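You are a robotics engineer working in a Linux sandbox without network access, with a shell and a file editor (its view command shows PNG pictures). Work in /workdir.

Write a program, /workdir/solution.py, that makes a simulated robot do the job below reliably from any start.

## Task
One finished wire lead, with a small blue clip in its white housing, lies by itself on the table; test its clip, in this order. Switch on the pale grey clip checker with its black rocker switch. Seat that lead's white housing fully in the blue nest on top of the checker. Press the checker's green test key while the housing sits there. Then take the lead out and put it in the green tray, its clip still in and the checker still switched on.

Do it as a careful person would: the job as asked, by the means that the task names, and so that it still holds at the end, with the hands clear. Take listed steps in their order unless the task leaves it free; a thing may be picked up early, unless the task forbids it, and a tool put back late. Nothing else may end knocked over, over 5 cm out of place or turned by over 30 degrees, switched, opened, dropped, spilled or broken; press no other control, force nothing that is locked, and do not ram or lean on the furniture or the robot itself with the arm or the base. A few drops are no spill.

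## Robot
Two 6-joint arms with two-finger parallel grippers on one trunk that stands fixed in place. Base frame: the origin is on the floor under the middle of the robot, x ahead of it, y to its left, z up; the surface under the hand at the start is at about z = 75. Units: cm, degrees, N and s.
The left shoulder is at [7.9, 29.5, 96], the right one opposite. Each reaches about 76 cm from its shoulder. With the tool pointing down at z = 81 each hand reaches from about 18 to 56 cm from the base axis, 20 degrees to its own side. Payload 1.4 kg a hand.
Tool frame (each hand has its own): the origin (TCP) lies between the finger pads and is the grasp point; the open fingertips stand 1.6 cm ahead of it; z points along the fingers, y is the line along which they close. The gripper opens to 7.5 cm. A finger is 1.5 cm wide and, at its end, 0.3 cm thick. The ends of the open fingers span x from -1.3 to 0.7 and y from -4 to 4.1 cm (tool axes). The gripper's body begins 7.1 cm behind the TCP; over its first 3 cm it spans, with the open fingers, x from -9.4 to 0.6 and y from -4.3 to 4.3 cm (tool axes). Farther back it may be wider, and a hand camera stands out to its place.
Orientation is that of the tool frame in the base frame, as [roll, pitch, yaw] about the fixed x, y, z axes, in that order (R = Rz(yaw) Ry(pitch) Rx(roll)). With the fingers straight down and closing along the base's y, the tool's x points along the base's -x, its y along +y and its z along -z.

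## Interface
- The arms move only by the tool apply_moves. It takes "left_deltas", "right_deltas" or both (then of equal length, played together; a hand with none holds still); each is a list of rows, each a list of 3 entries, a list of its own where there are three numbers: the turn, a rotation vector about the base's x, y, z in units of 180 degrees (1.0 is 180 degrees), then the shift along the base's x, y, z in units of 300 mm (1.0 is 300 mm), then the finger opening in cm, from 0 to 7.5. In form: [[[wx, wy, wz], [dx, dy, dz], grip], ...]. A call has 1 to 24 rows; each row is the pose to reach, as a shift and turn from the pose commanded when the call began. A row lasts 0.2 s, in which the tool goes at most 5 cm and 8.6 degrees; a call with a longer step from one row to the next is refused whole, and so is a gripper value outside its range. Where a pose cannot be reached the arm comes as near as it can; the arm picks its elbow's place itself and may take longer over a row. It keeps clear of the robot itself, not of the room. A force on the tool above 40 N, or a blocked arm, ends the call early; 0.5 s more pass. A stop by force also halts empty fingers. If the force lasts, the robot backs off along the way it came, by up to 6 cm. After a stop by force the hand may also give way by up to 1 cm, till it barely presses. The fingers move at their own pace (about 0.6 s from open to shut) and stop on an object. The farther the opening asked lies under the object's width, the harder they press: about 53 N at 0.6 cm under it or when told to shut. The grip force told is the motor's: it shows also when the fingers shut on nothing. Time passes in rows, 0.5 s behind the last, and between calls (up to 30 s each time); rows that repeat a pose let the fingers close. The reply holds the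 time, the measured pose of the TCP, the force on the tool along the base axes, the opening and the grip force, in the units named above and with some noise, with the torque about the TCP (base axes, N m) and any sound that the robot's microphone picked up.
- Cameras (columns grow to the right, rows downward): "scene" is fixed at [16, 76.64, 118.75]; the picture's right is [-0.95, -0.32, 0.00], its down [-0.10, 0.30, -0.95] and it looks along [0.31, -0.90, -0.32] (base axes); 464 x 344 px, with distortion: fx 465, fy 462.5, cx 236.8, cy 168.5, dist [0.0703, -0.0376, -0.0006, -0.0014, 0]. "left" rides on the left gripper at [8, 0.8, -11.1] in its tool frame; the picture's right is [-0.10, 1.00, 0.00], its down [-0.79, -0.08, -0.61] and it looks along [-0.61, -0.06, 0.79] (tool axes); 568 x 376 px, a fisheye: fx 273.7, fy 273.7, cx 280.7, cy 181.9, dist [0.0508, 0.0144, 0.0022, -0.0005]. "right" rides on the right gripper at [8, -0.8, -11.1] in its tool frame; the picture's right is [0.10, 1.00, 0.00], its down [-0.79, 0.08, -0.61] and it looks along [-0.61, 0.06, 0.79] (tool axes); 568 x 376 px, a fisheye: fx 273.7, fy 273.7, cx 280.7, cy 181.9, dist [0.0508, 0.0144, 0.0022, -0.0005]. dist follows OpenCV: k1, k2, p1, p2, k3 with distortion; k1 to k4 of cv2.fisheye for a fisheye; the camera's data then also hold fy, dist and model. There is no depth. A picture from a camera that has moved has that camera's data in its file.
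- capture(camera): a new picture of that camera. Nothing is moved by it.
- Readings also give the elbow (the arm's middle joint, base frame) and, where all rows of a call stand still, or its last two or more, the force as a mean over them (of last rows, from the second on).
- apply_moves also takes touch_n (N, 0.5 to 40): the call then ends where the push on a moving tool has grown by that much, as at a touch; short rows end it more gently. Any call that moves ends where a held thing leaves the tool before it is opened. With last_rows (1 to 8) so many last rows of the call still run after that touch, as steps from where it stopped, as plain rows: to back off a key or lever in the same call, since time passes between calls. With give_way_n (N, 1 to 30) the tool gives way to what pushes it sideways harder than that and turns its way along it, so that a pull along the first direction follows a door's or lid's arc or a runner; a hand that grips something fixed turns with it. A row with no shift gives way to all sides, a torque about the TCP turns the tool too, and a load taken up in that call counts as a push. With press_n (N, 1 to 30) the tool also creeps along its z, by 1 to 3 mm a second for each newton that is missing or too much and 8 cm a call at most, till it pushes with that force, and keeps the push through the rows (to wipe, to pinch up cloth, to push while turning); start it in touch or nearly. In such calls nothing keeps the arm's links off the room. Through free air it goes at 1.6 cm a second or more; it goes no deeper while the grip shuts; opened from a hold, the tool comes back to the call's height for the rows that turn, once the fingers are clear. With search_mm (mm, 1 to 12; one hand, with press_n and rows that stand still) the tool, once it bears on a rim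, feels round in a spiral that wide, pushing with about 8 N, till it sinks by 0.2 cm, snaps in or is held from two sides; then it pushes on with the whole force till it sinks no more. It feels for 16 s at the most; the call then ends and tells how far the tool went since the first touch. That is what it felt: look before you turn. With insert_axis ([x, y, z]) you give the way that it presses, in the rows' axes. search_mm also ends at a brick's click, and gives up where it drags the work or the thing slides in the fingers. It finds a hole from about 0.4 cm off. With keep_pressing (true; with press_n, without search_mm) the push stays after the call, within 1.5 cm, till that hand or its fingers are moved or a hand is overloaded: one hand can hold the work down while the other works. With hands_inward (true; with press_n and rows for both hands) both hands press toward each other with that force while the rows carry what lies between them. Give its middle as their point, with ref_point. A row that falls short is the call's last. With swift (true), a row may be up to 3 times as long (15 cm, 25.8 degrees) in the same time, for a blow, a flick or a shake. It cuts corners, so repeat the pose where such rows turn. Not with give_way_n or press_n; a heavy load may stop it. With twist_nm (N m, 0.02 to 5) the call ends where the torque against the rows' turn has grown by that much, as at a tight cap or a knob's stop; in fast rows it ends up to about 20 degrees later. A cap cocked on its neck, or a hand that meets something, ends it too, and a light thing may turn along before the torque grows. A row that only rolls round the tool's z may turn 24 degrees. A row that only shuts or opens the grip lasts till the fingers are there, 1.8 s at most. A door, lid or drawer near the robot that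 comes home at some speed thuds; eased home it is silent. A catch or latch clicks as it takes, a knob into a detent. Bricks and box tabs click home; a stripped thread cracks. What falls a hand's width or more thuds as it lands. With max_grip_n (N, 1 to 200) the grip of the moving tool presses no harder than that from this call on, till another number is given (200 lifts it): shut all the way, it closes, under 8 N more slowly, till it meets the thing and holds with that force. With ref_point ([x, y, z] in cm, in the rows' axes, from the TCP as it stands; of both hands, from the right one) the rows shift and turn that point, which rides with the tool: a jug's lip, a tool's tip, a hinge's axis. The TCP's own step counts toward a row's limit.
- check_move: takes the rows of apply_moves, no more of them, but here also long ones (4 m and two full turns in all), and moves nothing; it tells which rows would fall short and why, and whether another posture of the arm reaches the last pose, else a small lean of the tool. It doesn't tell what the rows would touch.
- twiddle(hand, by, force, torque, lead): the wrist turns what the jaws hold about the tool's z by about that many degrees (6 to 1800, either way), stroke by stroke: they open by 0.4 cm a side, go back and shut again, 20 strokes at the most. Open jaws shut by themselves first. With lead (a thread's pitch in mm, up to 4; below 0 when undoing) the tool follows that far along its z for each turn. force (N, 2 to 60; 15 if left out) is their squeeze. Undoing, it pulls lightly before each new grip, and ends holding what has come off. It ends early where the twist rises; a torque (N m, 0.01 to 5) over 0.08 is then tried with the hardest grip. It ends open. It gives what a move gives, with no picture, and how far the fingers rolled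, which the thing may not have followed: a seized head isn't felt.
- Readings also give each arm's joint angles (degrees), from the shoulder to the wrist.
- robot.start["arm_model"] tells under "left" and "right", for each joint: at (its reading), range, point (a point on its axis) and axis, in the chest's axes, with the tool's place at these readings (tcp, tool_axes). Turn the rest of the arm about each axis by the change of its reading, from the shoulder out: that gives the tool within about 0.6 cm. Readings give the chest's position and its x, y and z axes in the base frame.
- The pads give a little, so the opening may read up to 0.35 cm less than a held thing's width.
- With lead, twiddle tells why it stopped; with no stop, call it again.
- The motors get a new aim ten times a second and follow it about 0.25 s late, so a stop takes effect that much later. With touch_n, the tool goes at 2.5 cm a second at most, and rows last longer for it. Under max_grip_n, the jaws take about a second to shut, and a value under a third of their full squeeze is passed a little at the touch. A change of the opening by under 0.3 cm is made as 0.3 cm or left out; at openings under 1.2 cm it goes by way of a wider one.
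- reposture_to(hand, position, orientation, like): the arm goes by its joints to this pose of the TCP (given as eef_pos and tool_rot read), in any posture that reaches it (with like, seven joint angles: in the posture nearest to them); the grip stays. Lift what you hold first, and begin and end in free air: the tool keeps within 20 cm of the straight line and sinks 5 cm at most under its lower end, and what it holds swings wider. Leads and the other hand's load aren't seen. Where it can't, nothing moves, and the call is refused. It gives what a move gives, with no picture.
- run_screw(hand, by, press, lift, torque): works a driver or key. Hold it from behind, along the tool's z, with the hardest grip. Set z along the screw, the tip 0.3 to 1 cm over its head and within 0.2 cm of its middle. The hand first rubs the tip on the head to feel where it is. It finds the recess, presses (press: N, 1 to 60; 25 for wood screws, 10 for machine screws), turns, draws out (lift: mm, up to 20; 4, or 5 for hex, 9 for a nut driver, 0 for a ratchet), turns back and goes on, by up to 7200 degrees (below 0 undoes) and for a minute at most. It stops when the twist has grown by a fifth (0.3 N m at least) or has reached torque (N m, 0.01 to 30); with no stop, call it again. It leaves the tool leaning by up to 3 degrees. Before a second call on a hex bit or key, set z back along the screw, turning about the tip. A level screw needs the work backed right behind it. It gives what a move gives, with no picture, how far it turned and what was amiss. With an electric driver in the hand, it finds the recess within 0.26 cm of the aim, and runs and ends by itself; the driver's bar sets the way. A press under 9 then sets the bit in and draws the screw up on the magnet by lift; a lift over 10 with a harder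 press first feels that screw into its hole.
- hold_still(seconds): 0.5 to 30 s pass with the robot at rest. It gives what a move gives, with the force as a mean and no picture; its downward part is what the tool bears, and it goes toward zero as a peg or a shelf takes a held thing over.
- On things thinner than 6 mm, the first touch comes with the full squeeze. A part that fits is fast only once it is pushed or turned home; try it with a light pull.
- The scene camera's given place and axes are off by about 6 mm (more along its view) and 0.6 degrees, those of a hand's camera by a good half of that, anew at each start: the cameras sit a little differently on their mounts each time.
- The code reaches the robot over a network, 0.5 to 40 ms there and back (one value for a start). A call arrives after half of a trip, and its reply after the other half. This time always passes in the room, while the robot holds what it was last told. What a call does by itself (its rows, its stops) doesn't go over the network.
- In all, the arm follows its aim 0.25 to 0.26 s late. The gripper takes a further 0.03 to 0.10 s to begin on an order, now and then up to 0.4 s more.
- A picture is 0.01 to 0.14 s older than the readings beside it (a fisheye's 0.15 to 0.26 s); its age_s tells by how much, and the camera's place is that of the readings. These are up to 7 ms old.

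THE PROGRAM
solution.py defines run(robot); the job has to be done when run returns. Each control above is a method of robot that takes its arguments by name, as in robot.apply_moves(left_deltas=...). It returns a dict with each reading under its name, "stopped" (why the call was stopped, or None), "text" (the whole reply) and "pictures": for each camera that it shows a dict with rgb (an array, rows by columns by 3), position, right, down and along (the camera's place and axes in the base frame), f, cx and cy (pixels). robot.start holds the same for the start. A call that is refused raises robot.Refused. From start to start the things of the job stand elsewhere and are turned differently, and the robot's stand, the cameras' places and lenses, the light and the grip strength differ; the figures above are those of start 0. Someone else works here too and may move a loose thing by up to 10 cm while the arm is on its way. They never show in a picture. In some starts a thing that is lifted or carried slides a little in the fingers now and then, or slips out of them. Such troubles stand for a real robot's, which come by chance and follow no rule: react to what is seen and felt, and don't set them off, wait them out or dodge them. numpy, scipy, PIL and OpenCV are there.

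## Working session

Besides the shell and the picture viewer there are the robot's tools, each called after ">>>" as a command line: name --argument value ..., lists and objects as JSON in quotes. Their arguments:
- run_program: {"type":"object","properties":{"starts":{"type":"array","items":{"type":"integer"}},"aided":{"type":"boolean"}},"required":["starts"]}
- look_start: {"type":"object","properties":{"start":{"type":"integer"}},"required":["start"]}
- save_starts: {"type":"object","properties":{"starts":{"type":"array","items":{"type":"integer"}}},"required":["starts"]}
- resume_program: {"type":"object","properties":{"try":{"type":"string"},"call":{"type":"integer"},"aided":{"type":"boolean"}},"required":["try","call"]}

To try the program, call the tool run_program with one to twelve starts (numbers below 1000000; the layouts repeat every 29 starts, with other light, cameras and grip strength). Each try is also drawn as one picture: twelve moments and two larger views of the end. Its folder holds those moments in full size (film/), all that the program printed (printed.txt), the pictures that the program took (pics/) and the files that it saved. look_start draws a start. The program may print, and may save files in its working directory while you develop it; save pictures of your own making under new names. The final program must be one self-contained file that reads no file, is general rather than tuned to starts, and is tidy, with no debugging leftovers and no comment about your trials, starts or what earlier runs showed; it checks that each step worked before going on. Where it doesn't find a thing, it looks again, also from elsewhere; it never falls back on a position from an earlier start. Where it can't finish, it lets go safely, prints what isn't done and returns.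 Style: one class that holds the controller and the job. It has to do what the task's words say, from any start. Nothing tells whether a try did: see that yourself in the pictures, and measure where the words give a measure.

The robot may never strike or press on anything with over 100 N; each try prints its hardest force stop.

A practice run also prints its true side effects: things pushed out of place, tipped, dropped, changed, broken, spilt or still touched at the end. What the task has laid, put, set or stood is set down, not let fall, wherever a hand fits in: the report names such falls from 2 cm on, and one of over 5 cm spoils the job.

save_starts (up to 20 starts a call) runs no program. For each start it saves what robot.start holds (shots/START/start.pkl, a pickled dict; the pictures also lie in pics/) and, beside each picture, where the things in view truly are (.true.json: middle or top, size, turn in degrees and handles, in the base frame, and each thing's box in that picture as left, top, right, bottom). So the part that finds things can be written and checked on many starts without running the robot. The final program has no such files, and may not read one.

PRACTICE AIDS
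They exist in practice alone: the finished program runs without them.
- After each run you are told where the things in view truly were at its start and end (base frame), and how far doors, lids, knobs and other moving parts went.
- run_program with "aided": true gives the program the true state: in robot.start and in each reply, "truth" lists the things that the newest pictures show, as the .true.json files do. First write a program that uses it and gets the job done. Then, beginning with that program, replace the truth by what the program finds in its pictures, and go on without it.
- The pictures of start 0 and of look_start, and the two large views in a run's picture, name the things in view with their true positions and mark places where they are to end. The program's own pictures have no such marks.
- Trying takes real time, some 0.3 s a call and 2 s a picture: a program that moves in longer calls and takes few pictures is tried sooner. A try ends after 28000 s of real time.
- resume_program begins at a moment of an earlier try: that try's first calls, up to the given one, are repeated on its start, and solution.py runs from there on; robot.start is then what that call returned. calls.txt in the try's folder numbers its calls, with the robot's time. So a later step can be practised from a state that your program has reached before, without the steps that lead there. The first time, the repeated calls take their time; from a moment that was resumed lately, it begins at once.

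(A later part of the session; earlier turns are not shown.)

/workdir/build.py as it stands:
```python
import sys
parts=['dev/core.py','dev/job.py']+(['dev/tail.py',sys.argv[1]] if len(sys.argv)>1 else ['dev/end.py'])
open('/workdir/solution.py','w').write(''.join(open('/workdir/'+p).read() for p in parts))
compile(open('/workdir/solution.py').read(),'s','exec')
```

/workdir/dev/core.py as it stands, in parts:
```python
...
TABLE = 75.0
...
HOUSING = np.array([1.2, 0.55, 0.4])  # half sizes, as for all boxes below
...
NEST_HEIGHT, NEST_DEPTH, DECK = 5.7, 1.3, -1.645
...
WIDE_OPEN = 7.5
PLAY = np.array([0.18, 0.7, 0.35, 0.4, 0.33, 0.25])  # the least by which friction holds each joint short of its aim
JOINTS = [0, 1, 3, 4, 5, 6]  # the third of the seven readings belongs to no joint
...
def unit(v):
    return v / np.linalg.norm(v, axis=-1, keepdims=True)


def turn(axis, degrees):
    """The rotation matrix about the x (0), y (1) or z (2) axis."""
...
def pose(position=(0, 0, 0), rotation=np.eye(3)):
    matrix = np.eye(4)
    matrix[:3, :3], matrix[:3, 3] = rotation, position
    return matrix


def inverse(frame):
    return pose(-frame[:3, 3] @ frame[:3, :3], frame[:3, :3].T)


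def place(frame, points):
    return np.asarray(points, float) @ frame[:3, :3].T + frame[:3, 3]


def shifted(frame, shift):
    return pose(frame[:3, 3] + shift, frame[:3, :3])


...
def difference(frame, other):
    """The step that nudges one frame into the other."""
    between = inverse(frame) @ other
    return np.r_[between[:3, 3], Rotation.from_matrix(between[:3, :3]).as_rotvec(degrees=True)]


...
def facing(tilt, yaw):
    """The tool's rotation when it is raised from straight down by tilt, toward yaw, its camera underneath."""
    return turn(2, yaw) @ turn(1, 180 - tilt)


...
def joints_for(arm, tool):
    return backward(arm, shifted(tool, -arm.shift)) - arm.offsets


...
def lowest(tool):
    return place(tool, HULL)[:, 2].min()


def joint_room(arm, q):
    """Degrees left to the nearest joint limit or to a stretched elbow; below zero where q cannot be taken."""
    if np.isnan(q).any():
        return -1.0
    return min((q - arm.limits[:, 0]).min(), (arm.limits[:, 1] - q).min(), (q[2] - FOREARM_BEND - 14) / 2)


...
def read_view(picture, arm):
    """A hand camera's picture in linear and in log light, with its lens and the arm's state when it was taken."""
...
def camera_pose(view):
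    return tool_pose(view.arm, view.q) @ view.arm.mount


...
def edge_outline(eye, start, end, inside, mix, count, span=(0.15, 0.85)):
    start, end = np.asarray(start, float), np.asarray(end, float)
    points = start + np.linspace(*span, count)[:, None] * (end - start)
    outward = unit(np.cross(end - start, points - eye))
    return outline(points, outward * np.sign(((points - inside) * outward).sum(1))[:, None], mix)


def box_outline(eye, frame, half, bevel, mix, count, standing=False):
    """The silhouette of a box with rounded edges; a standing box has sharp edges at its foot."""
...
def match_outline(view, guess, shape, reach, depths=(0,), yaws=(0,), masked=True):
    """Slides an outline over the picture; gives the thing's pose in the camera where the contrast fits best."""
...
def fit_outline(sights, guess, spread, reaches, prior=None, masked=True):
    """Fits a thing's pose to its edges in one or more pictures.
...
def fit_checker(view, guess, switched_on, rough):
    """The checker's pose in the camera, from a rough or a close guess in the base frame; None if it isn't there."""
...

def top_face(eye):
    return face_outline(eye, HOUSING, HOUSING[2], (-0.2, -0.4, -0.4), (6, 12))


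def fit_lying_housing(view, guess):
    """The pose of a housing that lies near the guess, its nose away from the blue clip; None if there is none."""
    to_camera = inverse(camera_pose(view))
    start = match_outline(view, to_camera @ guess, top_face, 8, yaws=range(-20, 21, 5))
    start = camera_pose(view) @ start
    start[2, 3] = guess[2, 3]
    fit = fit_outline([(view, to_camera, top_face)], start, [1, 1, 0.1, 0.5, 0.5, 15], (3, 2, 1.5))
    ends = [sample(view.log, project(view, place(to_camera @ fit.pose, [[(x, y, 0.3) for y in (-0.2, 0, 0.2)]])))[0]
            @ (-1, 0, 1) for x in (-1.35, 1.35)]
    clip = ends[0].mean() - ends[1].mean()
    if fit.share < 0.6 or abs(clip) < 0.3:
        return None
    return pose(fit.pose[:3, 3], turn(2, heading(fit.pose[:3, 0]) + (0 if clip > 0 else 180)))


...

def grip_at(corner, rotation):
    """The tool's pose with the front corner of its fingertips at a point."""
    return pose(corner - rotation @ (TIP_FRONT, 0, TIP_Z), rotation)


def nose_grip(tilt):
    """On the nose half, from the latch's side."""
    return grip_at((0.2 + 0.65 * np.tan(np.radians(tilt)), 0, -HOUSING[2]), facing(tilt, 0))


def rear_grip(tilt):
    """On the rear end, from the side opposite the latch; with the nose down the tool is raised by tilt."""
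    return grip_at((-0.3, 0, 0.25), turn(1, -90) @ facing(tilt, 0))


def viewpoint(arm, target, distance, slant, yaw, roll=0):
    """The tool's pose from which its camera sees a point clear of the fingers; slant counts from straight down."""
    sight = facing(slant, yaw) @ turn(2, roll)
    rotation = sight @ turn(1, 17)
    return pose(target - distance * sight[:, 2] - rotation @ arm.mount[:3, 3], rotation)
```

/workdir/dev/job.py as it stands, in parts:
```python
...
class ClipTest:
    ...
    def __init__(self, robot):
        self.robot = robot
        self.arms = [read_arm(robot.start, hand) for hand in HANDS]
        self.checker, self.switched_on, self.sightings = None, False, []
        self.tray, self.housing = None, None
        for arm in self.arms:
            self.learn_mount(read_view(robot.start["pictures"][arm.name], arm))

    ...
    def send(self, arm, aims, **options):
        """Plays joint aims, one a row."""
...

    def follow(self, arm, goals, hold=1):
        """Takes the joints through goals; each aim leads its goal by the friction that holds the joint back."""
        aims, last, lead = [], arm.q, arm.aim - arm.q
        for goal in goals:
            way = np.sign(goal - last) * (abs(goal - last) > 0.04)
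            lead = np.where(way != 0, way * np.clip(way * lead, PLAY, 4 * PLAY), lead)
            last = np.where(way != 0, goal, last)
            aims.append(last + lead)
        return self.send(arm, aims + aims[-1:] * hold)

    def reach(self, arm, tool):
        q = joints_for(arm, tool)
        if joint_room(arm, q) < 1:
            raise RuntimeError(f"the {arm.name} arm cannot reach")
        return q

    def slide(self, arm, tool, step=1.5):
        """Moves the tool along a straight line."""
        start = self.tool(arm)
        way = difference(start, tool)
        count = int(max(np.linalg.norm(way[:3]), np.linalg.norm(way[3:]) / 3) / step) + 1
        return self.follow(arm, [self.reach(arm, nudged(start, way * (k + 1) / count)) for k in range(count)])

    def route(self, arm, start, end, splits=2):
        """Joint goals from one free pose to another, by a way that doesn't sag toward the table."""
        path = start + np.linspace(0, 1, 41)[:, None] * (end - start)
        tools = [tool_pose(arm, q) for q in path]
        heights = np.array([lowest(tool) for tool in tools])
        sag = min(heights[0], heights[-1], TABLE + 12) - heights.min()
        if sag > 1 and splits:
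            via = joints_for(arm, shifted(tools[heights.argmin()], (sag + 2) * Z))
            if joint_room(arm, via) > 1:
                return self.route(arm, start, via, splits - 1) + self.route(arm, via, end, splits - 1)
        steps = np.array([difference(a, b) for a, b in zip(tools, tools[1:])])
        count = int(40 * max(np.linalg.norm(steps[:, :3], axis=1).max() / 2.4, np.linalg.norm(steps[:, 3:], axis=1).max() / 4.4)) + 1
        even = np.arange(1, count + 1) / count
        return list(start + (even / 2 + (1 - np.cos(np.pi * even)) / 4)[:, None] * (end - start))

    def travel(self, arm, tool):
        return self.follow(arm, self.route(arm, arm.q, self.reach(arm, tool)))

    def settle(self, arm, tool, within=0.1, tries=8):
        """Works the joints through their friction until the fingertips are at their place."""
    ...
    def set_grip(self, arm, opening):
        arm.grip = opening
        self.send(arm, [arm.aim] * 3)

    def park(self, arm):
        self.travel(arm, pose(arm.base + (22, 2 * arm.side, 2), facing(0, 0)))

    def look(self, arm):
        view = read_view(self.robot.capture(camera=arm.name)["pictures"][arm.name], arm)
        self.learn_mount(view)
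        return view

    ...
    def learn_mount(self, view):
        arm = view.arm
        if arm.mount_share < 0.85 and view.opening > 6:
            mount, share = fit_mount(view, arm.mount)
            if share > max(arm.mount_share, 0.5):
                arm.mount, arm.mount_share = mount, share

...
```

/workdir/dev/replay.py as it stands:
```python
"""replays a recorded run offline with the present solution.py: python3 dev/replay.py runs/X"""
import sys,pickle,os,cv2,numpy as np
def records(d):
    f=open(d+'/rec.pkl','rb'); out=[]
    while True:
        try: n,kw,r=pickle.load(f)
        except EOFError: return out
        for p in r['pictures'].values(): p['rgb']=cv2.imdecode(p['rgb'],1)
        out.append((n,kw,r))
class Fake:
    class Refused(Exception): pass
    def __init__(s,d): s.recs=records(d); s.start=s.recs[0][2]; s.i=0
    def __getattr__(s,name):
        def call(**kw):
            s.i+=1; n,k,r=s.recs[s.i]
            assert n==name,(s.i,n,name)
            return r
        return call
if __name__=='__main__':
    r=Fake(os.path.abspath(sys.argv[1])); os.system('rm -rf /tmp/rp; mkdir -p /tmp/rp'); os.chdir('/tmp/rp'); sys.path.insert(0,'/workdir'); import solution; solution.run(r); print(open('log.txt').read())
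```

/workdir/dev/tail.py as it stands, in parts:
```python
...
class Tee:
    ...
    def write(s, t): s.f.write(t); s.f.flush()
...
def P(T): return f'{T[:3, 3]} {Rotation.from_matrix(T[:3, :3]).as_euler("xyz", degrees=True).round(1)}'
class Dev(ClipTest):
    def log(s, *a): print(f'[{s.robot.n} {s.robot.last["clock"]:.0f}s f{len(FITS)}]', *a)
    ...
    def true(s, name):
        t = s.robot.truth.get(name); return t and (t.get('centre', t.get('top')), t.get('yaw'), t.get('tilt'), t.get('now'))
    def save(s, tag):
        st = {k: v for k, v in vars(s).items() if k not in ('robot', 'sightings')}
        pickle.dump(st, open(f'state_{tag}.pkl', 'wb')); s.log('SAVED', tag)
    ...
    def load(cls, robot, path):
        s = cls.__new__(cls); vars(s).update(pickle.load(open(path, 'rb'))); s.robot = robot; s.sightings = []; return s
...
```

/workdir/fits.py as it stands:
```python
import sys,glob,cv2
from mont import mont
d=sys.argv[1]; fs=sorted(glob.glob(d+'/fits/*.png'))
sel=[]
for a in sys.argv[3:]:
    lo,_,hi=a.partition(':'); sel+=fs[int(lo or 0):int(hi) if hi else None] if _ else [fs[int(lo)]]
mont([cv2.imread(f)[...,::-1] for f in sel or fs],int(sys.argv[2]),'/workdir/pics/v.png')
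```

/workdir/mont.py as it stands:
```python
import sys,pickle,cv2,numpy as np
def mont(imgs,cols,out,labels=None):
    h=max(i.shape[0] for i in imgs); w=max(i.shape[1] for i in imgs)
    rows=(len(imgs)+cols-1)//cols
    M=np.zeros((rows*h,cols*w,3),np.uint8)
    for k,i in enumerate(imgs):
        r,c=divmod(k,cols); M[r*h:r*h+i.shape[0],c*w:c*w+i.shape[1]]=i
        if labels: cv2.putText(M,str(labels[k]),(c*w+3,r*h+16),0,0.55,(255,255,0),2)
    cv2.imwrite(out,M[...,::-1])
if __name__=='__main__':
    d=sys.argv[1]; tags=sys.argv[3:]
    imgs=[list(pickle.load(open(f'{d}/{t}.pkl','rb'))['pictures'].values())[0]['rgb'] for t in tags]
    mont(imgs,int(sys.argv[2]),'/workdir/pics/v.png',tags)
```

```bash
cd /workdir && python3 - <<'E'
s=open('dev/core.py').read()
s=s.replace("PLAY = np.array([0.18, 0.7, 0.35, 0.4, 0.33, 0.25])  # the least by which friction holds each joint short of its aim","PLAY = np.array([0.2, 0.9, 0.45, 0.45, 0.35, 0.3])  # degrees by which friction holds each joint short of its aim")
a=s.index('def top_face'); b=s.index('def fit_lying_housing')
s=s[:a]+'''def housing_outline(eye):
    """The housing's silhouette; at the rear, where the clip stands out, the edge of the face that is seen."""
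    mix, face = (-0.2, -0.4, -0.4), np.sign(eye[2]) * HOUSING[2]
    edges = box_outline(eye, np.eye(4), HOUSING, 0.02, mix, 10)
    rear = edge_outline(eye, (-HOUSING[0], -HOUSING[1], face), (-HOUSING[0], HOUSING[1], face), face * Z, mix, 8)
    return np.vstack([edges[edges[:, 0] > 0.05 - HOUSING[0]], rear])


'''+s[b:]
s=s.replace('top_face','housing_outline').replace("if fit.share < 0.6 or abs(clip)","if fit.share < 0.35 or abs(clip)")
s=s.replace('''def grip_at(corner''','''SEATED = pose((0, 0, HOUSING[0] - NEST_DEPTH), turn(1, 90))  # in the checker's frame: nose down, latch at its mark


def grip_at(corner''')
open('dev/core.py','w').write(s)
s=open('dev/job.py').read()
a=s.index('    def follow'); b=s.index('    def reach')
s=s[:a]+'''    def follow(self, arm, goals, hold=0):
        """Takes the joints through goals; each aim leads its goal by the friction that holds the joint back."""
        before = [arm.q] * 3 + goals
        aims = [goal + PLAY * np.tanh((goal - earlier) / 0.15) for goal, earlier in zip(goals, before)]
        return self.send(arm, aims + aims[-1:] * hold)

'''+s[b:]
s=s.replace(".max() / 2.4,",".max() / 3.3,").replace(".max() / 4.4)) + 1",".max() / 6)) + 2")
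s=s.replace("self.reach(arm, tool)))\n\n    def settle","self.reach(arm, tool)), hold=1)\n\n    def settle")
s=s.replace('''        self.tray, self.housing = None, None
        for arm in self.arms:
            self.learn_mount(read_view(robot.start["pictures"][arm.name], arm))''','''        self.tray, self.housing = None, None
        for arm in self.arms:
            self.learn_mount(read_view(robot.start["pictures"][arm.name], arm))''')
s+='''
    # ------------------------------------------------------------ handling the lead

    def room(self, arm, *tools):
        return min(joint_room(arm, joints_for(arm, tool)) for tool in tools)

    def pick(self, arm, housing, tilt):
        self.set_grip(arm, 3.0)
        for height in (6, 1.5):
            tool = shifted(housing @ nose_grip(tilt), height * Z)
            (self.travel if height == 6 else self.slide)(arm, tool)
            self.settle(arm, tool, 0.3)
            housing = fit_lying_housing(self.look(arm), housing)
        tool = housing @ nose_grip(tilt)
        self.slide(arm, shifted(tool, 0.1 * Z), 0.5)
        self.settle(arm, tool, 0.15)
        arm.held = centred(inverse(self.tool(arm)) @ housing)
        self.set_grip(arm, 0.0)
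        self.slide(arm, shifted(tool, 8 * Z))

    def meeting_place(self, giver, holder, grip):
        side = holder.side
        poses = [pose((x, 0, z), turn(2, -side * yaw) @ turn(1, pitch) @ turn(0, side * roll))
                 for x, z, yaw, pitch, roll in product((36, 42), (TABLE + 13, TABLE + 17), (0, 20, 40), (45, 60, 75), (30, 45, 60, 75))]
        poses = [each for each in poses if min(lowest(each @ grip), lowest(each @ inverse(giver.held))) > TABLE + 8]
        return max(poses, key=lambda each: min(self.room(giver, each @ inverse(giver.held)), self.room(holder, each @ grip)))

    def sight_held(self, view, guess, spread):
        to_camera = inverse(camera_pose(view))
        start = camera_pose(view) @ match_outline(view, to_camera @ guess, housing_outline, 10, masked=False)
        return fit_outline([(view, to_camera, housing_outline)], start, spread, (3, 2, 1.5), guess, masked=False)
'''
open('dev/job.py','w').write(s)
s=open('dev/core.py').read()
s=s.replace('''def viewpoint(''','''def centred(held):
    """A housing's pose in the tool's frame once the fingers have squared it between them."""
    nose = unit(held[:3, 0] * (1, 0, 1))
    across = Y * np.sign(held[1, 1])
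    return pose(held[:3, 3] * (1, 0, 1), np.c_[nose, across, np.cross(nose, across)])


def viewpoint(''')
open('dev/core.py','w').write(s)
E
cat > dev/e3.py <<'E'
def experiment(robot):
    j = Dev.load(robot, '/workdir/dev/st17_survey.pkl'); L, R = j.arms
    j.pick(R, j.housing, 10); j.log('picked', R.opening, P(R.held), P(inverse(nose_grip(10))))
    j.look(R); j.log(P(j.tool(R) @ R.held), j.true('finished wire lead'))
    grip = rear_grip(55); H = j.meeting_place(R, L, grip); j.log('meet', P(H))
    j.travel(R, H @ inverse(R.held)); H = j.tool(R) @ R.held
    j.set_grip(L, 3.0)
    j.travel(L, H @ grip @ pose(-10 * Z))
    j.save('meet')
    for back in (5, 2, 0):
        T = H @ grip @ pose(-back * Z)
        j.slide(L, T); j.settle(L, T, 0.15); j.log(back, 'err', j.tool(L)[:3, 3] - T[:3, 3], L.aim - L.q)
        fit = j.sight_held(j.look(L), H, [.3] * 3 + [2] * 3); j.log('seen', fit.share, difference(j.tool(R) @ R.held, fit.pose), np.sqrt(np.diag(fit.covariance)), P(fit.pose), j.true('finished wire lead')); H = fit.pose
    j.look(R)
    L.held = centred(inverse(j.tool(L)) @ H)
    j.set_grip(L, 0); j.log('closed', L.opening); j.look(L)
    j.set_grip(R, 3); j.slide(R, j.tool(R) @ pose(-3 * Z)); j.look(R); j.slide(R, j.tool(R) @ pose(-5 * Z)); j.look(R)
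    fit = j.sight_held(j.look(L), j.tool(L) @ L.held, [.3] * 3 + [2] * 3); j.log('held', fit.share, difference(j.tool(L) @ L.held, fit.pose), L.opening, j.true('finished wire lead'))
    j.save('handed')
E
python3 build.py dev/e3.py
```

```text
(no output)
```

>>> resume_program --try "008_start17" --call 43 --aided true

```text
start 17: the program ran to its end; ended at 171 s after 43 calls; force stops 0; side effects: lead done is still touched; picture: runs/010_start17/film.png
truly, at the start (base frame, cm): checker power switch middle [53.8, 0.3, 79.1], turned to -12.0 degrees (shut -12.0, open 12.0); finished wire lead middle [34.2, -8.0, 75.4], turned -90.0 degrees; checker nest top [57.7, -0.3, 79.4], turned -90.0 degrees; checker test key middle [53.8, -3.5, 79.4], slid to -0.0 (shut 0.0, open 0.3); pass tray middle [49.7, 15.4, 76.3], turned -127.0 degrees; rework tray middle [45.3, -7.7, 76.3], turned -90.0 degrees; parts scale tare button middle [43.9, -31.4, 76.9], slid to -0.0 (shut 0.0, open 0.2); parts scale middle [52.5, -25.9, 75.9], turned -90.0 degrees; clip checker middle [56.5, -3.5, 77.8], turned -90.0 degrees; flexible wire lead middle [62.8, -1.2, 75.4], turned -178.0 degrees; flexible wire lead middle [64.1, -1.8, 75.4], turned 179.0 degrees; flexible wire lead middle [52.5, 31.0, 78.3], turned 122.0 degrees; flexible wire lead middle [65.4, -2.4, 75.4], turned 177.0 degrees; flexible wire lead middle [66.7, -3.0, 75.4], turned 175.0 degrees; flexible wire lead middle [55.1, 31.0, 77.5], turned 135.0 degrees; flexible wire lead middle [68.1, -1.2, 75.4], turned 173.0 degrees
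truly, at the end (base frame, cm): checker power switch middle [53.8, 0.3, 79.1], turned to -12.0 degrees (shut -12.0, open 12.0); finished wire lead middle [41.8, -0.1, 92.0], turned -157.0 degrees; checker nest top [57.7, -0.3, 79.4], turned -90.0 degrees; checker test key middle [53.8, -3.5, 79.4], slid to -0.0 (shut 0.0, open 0.3); pass tray middle [49.7, 15.4, 76.3], turned -127.0 degrees; retainer clip middle [41.5, 0.1, 92.9], turned -157.0 degrees; rework tray middle [45.3, -7.7, 76.3], turned -90.0 degrees; clip checker middle [56.5, -3.5, 77.8], turned -90.0 degrees; flexible wire lead middle [62.8, -1.2, 75.4], turned -178.0 degrees; parts scale middle [52.5, -25.9, 75.9], turned -90.0 degrees; flexible wire lead middle [64.1, -1.8, 75.4], turned 179.0 degrees; flexible wire lead middle [65.4, -2.4, 75.4], turned 177.0 degrees; parts scale tare button middle [43.9, -31.4, 76.9], slid to -0.0 (shut 0.0, open 0.2); flexible wire lead middle [66.7, -3.0, 75.4], turned 175.0 degrees; flexible wire lead middle [68.1, -1.2, 75.4], turned 173.0 degrees; flexible wire lead middle [52.5, 31.0, 78.3], turned 122.0 degrees
truly, parts that move: checker power switch turns from -12 (shut) to 12 (open) degrees: -12 at the start, -12 to -12 on the way, -12 at the end; checker test key slides from 0 (shut) to 3 (open) mm: -0 at the start, -0 to -0 on the way, -0 at the end; parts scale tare button slides from 0 (shut) to 2 (open) mm: -0 at the start, -0 to -0 on the way, -0 at the end
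```

```bash
cd /workdir && cat runs/010_start17/log.txt; cat > pv.py <<'E'
"""pv.py rundir cols [a:b ...] : montage of the captured pictures"""
import sys; sys.path.insert(0,'/workdir/dev')
from replay import records
from mont import mont
import numpy as np
r=records(sys.argv[1]); pics=[(i,k,p['rgb']) for i,(n,kw,x) in enumerate(r) if n=='capture' for k,p in x['pictures'].items()]
sel=[]
for a in sys.argv[3:]:
    lo,_,hi=a.partition(':'); sel+=pics[int(lo or 0):int(hi) if hi else None] if _ else [p for p in pics if p[0]==int(lo)]
sel=sel or pics
mont([((p[2]/255.)**.8*255).astype(np.uint8) for p in sel],int(sys.argv[2]),'/workdir/pics/p.png',[f'{p[0]} {p[1]}' for p in sel])
E
python3 pv.py runs/010_start17 3 1:; python3 fits.py runs/010_start17 6
```

```text
[16 146s f2] picked 0.96 [0.73 0.   1.64] [180.   -9.3 180. ] [0.83 0.   1.15] [180. -10. 180.]
[17 146s f2] [34.67 -8.11 82.71] [-0.  -0.5  1. ] ([34.2, -7.9, 83.0], -90.0, 90, None)
[17 146s f2] meet [42.  0. 92.] [ 30.  60. -40.]
[20 157s f2] SAVED meet
[26 162s f2] 5 err [-0.11  0.01  0.1 ] [-0.05 -0.25 -0.36 -0.41  0.1  -0.31]
[27 162s f3] seen 0.8333333333333334 [-0.37 -0.09  0.48  1.78 -0.38 -0.79] [0.05 0.01 0.16 1.3  1.74 0.65] [41.95 -0.34 92.29] [ 29.   60.4 -43.1] ([41.8, -0.1, 92.0], -157.0, 29, None)
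[29 164s f3] 2 err [-0.02 -0.06 -0.1 ] [-0.07 -1.24  0.21  0.21 -0.11 -0.44]
[30 164s f4] seen 0.9375 [-0.39 -0.13  0.61  3.48 -0.11 -0.71] [0.03 0.01 0.12 1.11 1.84 0.49] [41.94 -0.46 92.35] [ 31.   60.6 -42.7] ([41.8, -0.1, 92.0], -157.0, 29, None)
[33 166s f4] 0 err [ 0.03 -0.05 -0.07] [ 0.11  0.56  0.19 -0.04 -0.02 -0.13]
[34 166s f5] seen 0.9166666666666666 [-0.35 -0.09  0.73  4.94  0.19 -1.07] [0.02 0.01 0.09 1.01 1.88 0.41] [42.02 -0.56 92.36] [ 32.2  61.  -43.1] ([41.8, -0.1, 92.0], -157.0, 29, None)
[36 167s f5] closed 0.98
[43 171s f6] held 0.7916666666666666 [-0.09  0.02  0.18  1.22  0.04 -0.34] 0.98 ([41.8, -0.1, 92.0], -157.0, 29, None)
[43 171s f6] SAVED handed
real time 102
```

View /workdir/pics/p.png

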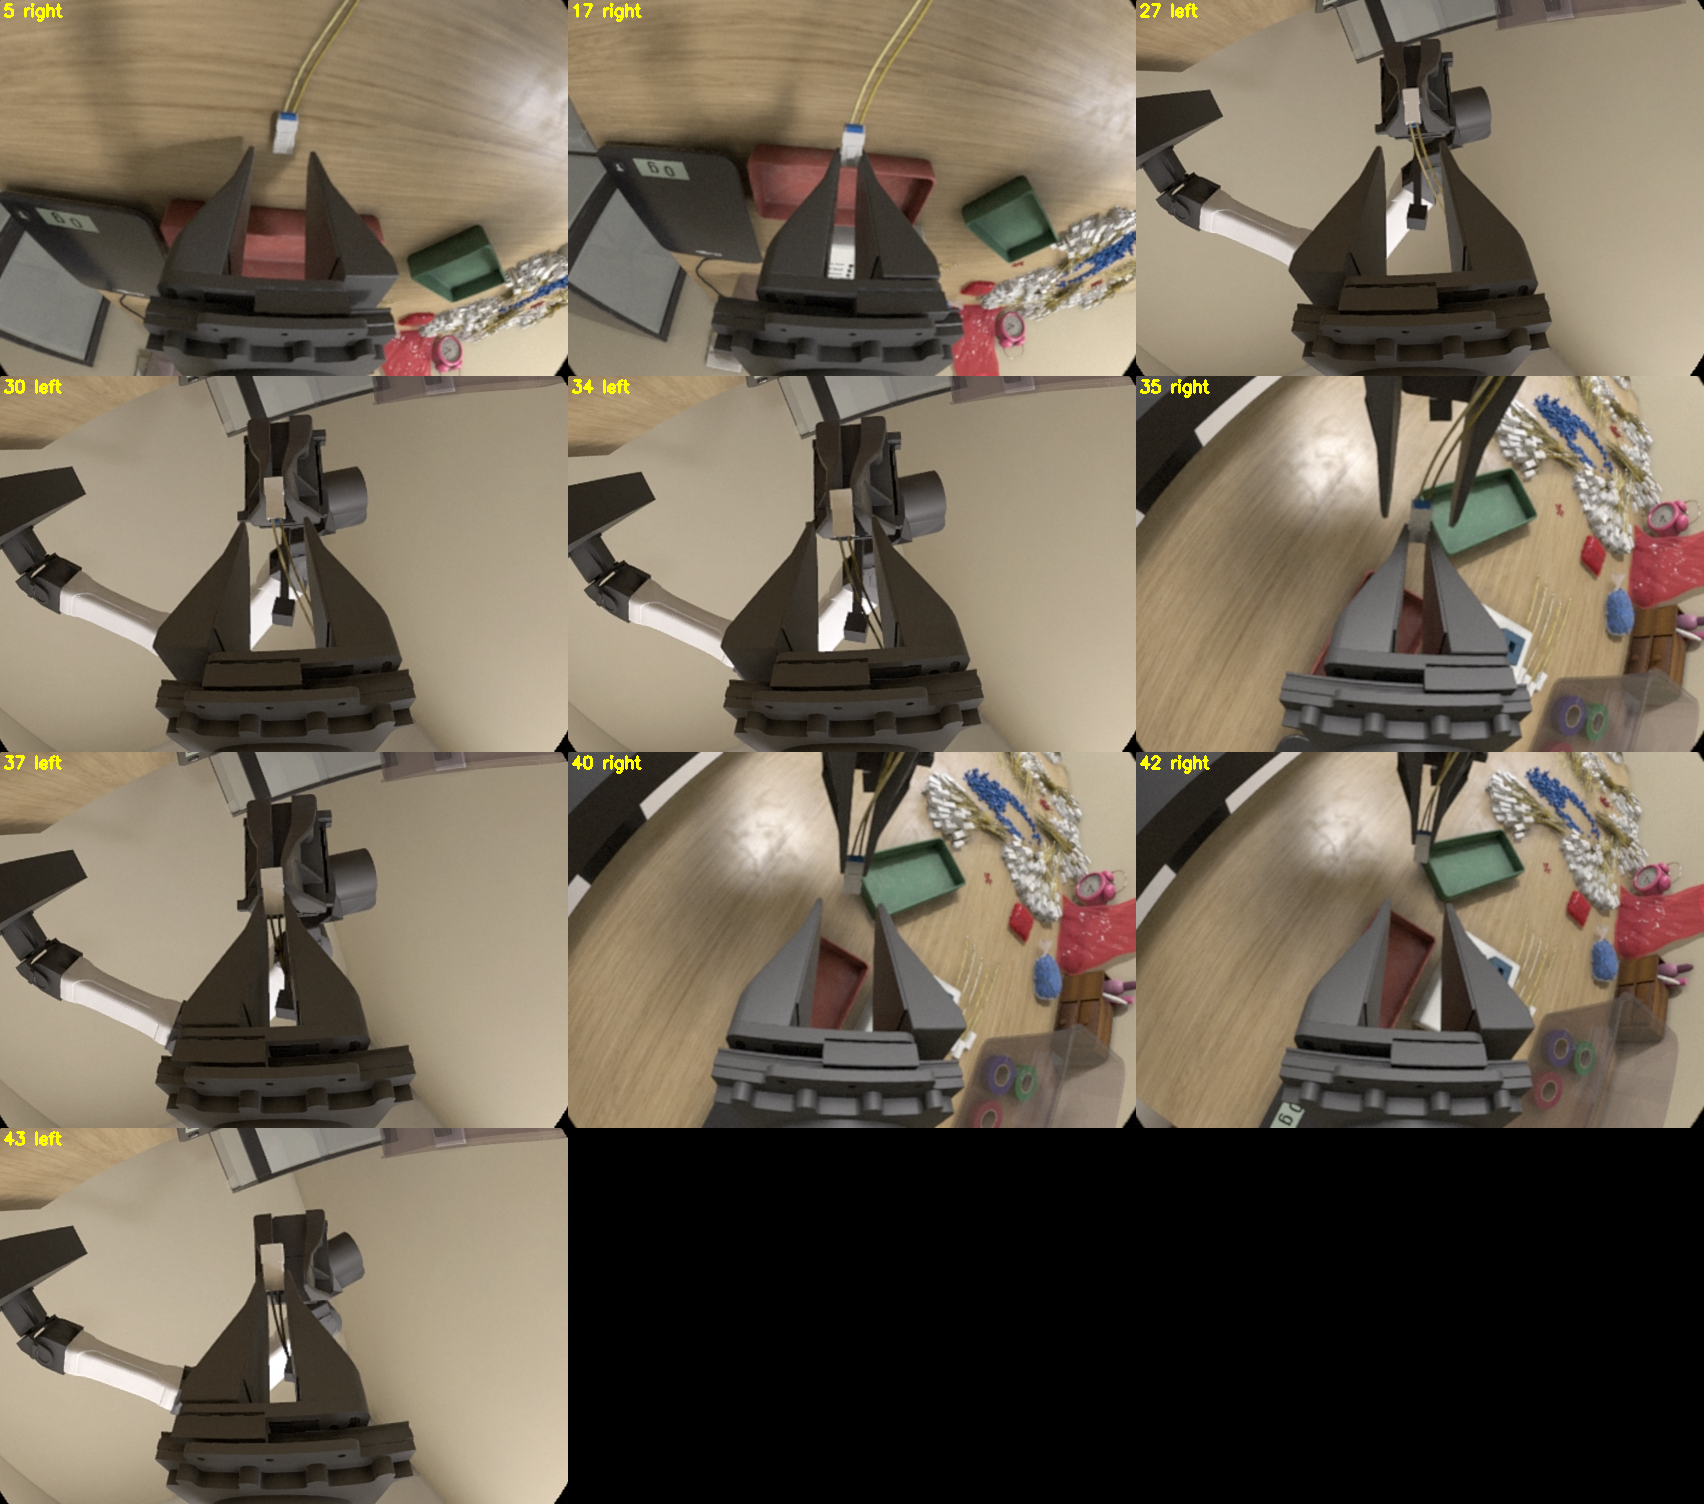

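View /workdir/pics/v.png

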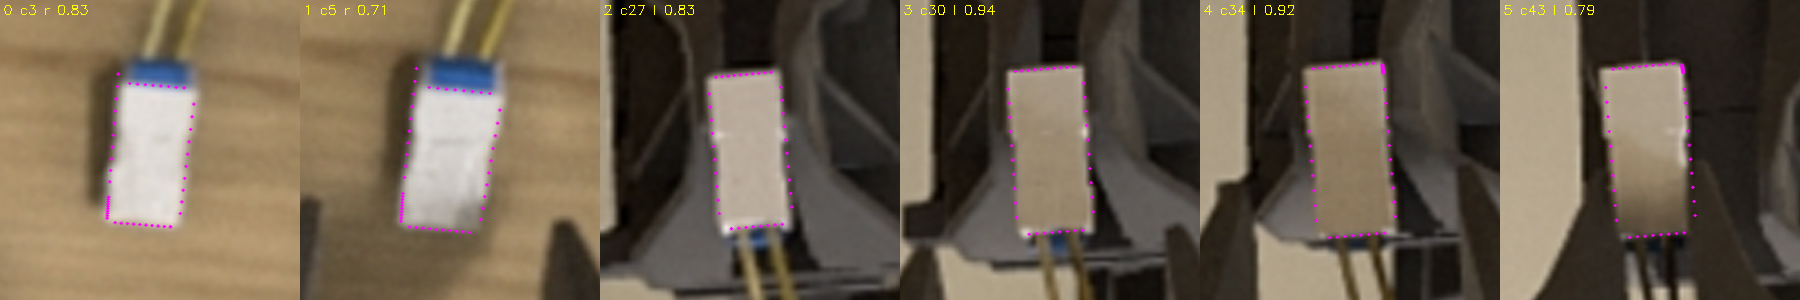

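```bash
cd /workdir && cp runs/010_start17/state_handed.pkl dev/st17_handed.pkl && tail -3 runs/010_start17/calls.txt && python3 - <<'E'
s=open('dev/job.py').read()
s+='''
    def watch_pose(self, arm):
        """A pose beside the checker from which the arm's camera sees the nest from the side."""
        tools = []
        for back, beside, height, tilt, yaw in product((9, 12, 15), (14, 17), (5, 7), (45, 55, 65), (10, 25)):
            rotation = self.checker[:3, :3] @ facing(tilt, -arm.side * yaw)
            tool = pose(place(self.checker, (-back, arm.side * beside, height)) - rotation @ arm.mount[:3, 3], rotation)
            sight = unit(place(inverse(tool @ arm.mount) @ self.checker, -Z))
            if sight[2] > 0.6 and abs(sight[1]) < 0.5 and abs(place(inverse(self.checker), tool[:3, 3])[1]) > 10:
                tools.append(tool)
        return max(tools, key=lambda tool: min(self.room(arm, tool), 8))
'''
open('dev/job.py','w').write(s)
E
cat > dev/e4.py <<'E'
def experiment(robot):
    j = Dev.load(robot, '/workdir/dev/st17_handed.pkl'); L, R = j.arms
    j.park(R)
    def at(h, yaw=0): return j.checker @ pose((0, 0, NEST_DEPTH + h), turn(2, yaw)) @ SEATED @ inverse(L.held)
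    j.travel(L, at(6)); j.slide(L, at(2))
    W = j.watch_pose(R); j.log(P(W), R.q)
    j.travel(R, shifted(W, 6 * Z)); j.slide(R, W); j.send(R, [R.aim])
    j.save('hover')
    for h, yaw in ((2, 0), (1.2, 15), (1.2, -15), (1.0, 0), (.6, 0)):
        j.slide(L, at(h, yaw), .5); j.settle(L, at(h, yaw), .2); j.log(h, yaw, j.tool(L)[:3, 3] - at(h, yaw)[:3, 3])
        sights = []
        for a in (L, R):
            v = j.look(a); fit = fit_checker(v, j.checker, False, False)
            j.log(a.name, fit and (fit.share, difference(j.checker, camera_pose(v) @ fit.pose), np.sqrt(np.diag(fit.covariance))))
            if fit: sights.append((v, fit.pose, housing_outline))
        guess = inverse(j.checker) @ j.tool(L) @ L.held
        fit = fit_outline(sights, guess, [.4] * 3 + [3] * 3, (6, 4, 3, 2, 1.5), masked=False)
        j.log('housing', fit.share, difference(guess, fit.pose), np.sqrt(np.diag(fit.covariance)), fit.pose[:3, 3], j.true('finished wire lead'))
    j.save('low')
E
python3 build.py dev/e4.py
```

```text
84 171.3 s apply_moves
85 171.3 s capture
86 171.4 s capture
```

>>> resume_program --try "010_start17" --call 86 --aided true

```text
start 17: the program ran to its end; ended at 211 s after 37 calls; force stops 0; side effects: lead done is still touched; lead done/wire00 is still touched; picture: runs/011_start17/film.png
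truly, at the start (base frame, cm): checker power switch middle [53.8, 0.3, 79.1], turned to -12.0 degrees (shut -12.0, open 12.0); finished wire lead middle [34.2, -8.0, 75.4], turned -90.0 degrees; checker nest top [57.7, -0.3, 79.4], turned -90.0 degrees; checker test key middle [53.8, -3.5, 79.4], slid to -0.0 (shut 0.0, open 0.3); pass tray middle [49.7, 15.4, 76.3], turned -127.0 degrees; rework tray middle [45.3, -7.7, 76.3], turned -90.0 degrees; parts scale tare button middle [43.9, -31.4, 76.9], slid to -0.0 (shut 0.0, open 0.2); parts scale middle [52.5, -25.9, 75.9], turned -90.0 degrees; clip checker middle [56.5, -3.5, 77.8], turned -90.0 degrees; flexible wire lead middle [62.8, -1.2, 75.4], turned -178.0 degrees; flexible wire lead middle [64.1, -1.8, 75.4], turned 179.0 degrees; flexible wire lead middle [52.5, 31.0, 78.3], turned 122.0 degrees; flexible wire lead middle [65.4, -2.4, 75.4], turned 177.0 degrees; flexible wire lead middle [66.7, -3.0, 75.4], turned 175.0 degrees; flexible wire lead middle [55.1, 31.0, 77.5], turned 135.0 degrees; flexible wire lead middle [68.1, -1.2, 75.4], turned 173.0 degrees
truly, at the end (base frame, cm): checker power switch middle [53.8, 0.3, 79.1], turned to -12.0 degrees (shut -12.0, open 12.0); finished wire lead middle [57.6, -0.1, 82.0], turned -89.0 degrees; checker nest top [57.7, -0.3, 79.4], turned -90.0 degrees; checker test key middle [53.8, -3.5, 79.4], slid to -0.0 (shut 0.0, open 0.3); pass tray middle [49.7, 15.4, 76.3], turned -127.0 degrees; retainer clip middle [57.7, -0.1, 82.9], turned -89.0 degrees; clip checker middle [56.5, -3.5, 77.8], turned -90.0 degrees; flexible wire lead middle [62.8, -1.2, 75.4], turned -178.0 degrees; flexible wire lead middle [64.1, -1.8, 75.4], turned 179.0 degrees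; flexible wire lead middle [65.4, -2.4, 75.4], turned 177.0 degrees; flexible wire lead middle [66.7, -3.0, 75.4], turned 175.0 degrees; flexible wire lead middle [68.1, -1.2, 75.4], turned 173.0 degrees; insulating tape roll middle [75.5, -10.7, 76.3], turned -90.0 degrees; rework tray middle [45.3, -7.7, 76.3], turned -90.0 degrees; insulating tape roll middle [75.0, -4.0, 76.3], turned -90.0 degrees; smoky storage box middle [78.5, -11.5, 82.5], turned -90.0 degrees
truly, parts that move: checker power switch turns from -12 (shut) to 12 (open) degrees: -12 at the start, -12 to -12 on the way, -12 at the end; checker test key slides from 0 (shut) to 3 (open) mm: -0 at the start, -0 to -0 on the way, -0 at the end; parts scale tare button slides from 0 (shut) to 2 (open) mm: -0 at the start, -0 to -0 on the way, -0 at the end
```

```bash
cd /workdir; cat runs/011_start17/log.txt; python3 pv.py runs/011_start17 2 0:2 8:10; python3 fits.py runs/011_start17 4
```

```text
[3 180s f0] [ 62.08 -11.53  83.58] [-180.    45.  -170.4] [ -5.13  -2.11 106.51  75.41  88.92  -0.21]
[6 186s f0] SAVED hover
[7 187s f0] 2 0 [ 0.04  0.16 -0.  ]
[8 187s f1] left (np.float64(0.8109756097560976), array([-0.15, -0.07,  0.51, -0.45,  0.3 ,  0.06]), array([0.01, 0.  , 0.01, 0.06, 0.1 , 0.09]))
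[9 187s f2] right (np.float64(0.8098591549295775), array([-0.04,  0.2 ,  0.2 , -0.22, -0.22,  0.04]), array([0.02, 0.02, 0.01, 0.1 , 0.11, 0.13]))
[9 187s f4] housing 0.3229166666666667 [ 0.1   0.1   0.11  0.47 -2.09 -1.07] [0.02 0.01 0.02 1.45 1.28 0.71] [0.15 0.26 3.1 ] ([57.8, -0.1, 83.5], -88.0, 1, None)
[14 193s f4] 1.2 15 [-0.01  0.15 -0.14]
[15 193s f5] left (np.float64(0.8525641025641025), array([-0.28, -0.21,  0.45, -0.38,  0.3 , -0.07]), array([0.01, 0.01, 0.01, 0.06, 0.08, 0.1 ]))
[16 193s f6] right (np.float64(0.8461538461538461), array([-0.04,  0.25,  0.21, -0.16, -0.29,  0.12]), array([0.01, 0.02, 0.01, 0.09, 0.11, 0.12]))
[16 193s f8] housing 0.6770833333333334 [ 0.33  0.16  0.27  0.31  2.13 -0.95] [0.01 0.01 0.02 1.2  1.21 0.5 ] [0.21 0.37 1.94] ([57.9, 0.0, 82.6], -73.0, 1, None)
[19 199s f8] 1.2 -15 [-0.   -0.05  0.  ]
[20 199s f9] left (np.float64(0.779874213836478), array([-0.09, -0.07,  0.47, -0.17, -0.05,  0.23]), array([0.01, 0.01, 0.01, 0.06, 0.11, 0.08]))
[21 199s f10] right (np.float64(0.8321678321678322), array([-0.06,  0.17,  0.2 , -0.27, -0.13, -0.01]), array([0.01, 0.02, 0.01, 0.1 , 0.11, 0.12]))
[21 199s f12] housing 0.3645833333333333 [-0.11  0.02  0.14  2.26  1.26  3.42] [0.02 0.01 0.01 0.99 0.98 0.49] [ 0.15 -0.07  2.51] ([57.7, -0.3, 82.7], -103.0, 1, None)
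[24 204s f12] 1.0 0 [-0.04 -0.03  0.01]
[25 204s f13] left (np.float64(0.8012048192771084), array([-0.24, -0.17,  0.5 , -0.37,  0.32,  0.02]), array([0.01, 0.  , 0.01, 0.06, 0.09, 0.09]))
[26 204s f14] right (np.float64(0.8391608391608392), array([-0.06,  0.15,  0.21, -0.36, -0.13, -0.11]), array([0.01, 0.02, 0.01, 0.1 , 0.12, 0.13]))
[26 204s f16] housing 0.3020833333333333 [-0.07  0.1   0.11  0.02 -1.24  3.58] [0.02 0.01 0.02 1.35 1.4  0.59] [0.06 0.06 2.28] ([57.7, -0.2, 82.5], -89.0, 1, None)
[35 211s f16] 0.6 0 [-0.17  0.19 -0.19]
[36 211s f17] left (np.float64(0.8472222222222222), array([-0.24, -0.05,  0.43, -0.33,  0.44,  0.13]), array([0.01, 0.01, 0.01, 0.06, 0.1 , 0.09]))
[37 211s f18] right (np.float64(0.8041958041958042), array([-0.04,  0.18,  0.22, -0.25, -0.23, -0.01]), array([0.01, 0.02, 0.01, 0.1 , 0.11, 0.12]))
[37 211s f20] housing 0.6354166666666666 [ 0.29  0.1   0.05  1.39  0.7  -0.65] [0.01 0.01 0.01 1.12 0.97 0.49] [-0.13  0.29  1.32] ([57.6, -0.1, 82.0], -89.0, 1, None)
[37 211s f20] SAVED low
real time 135
```

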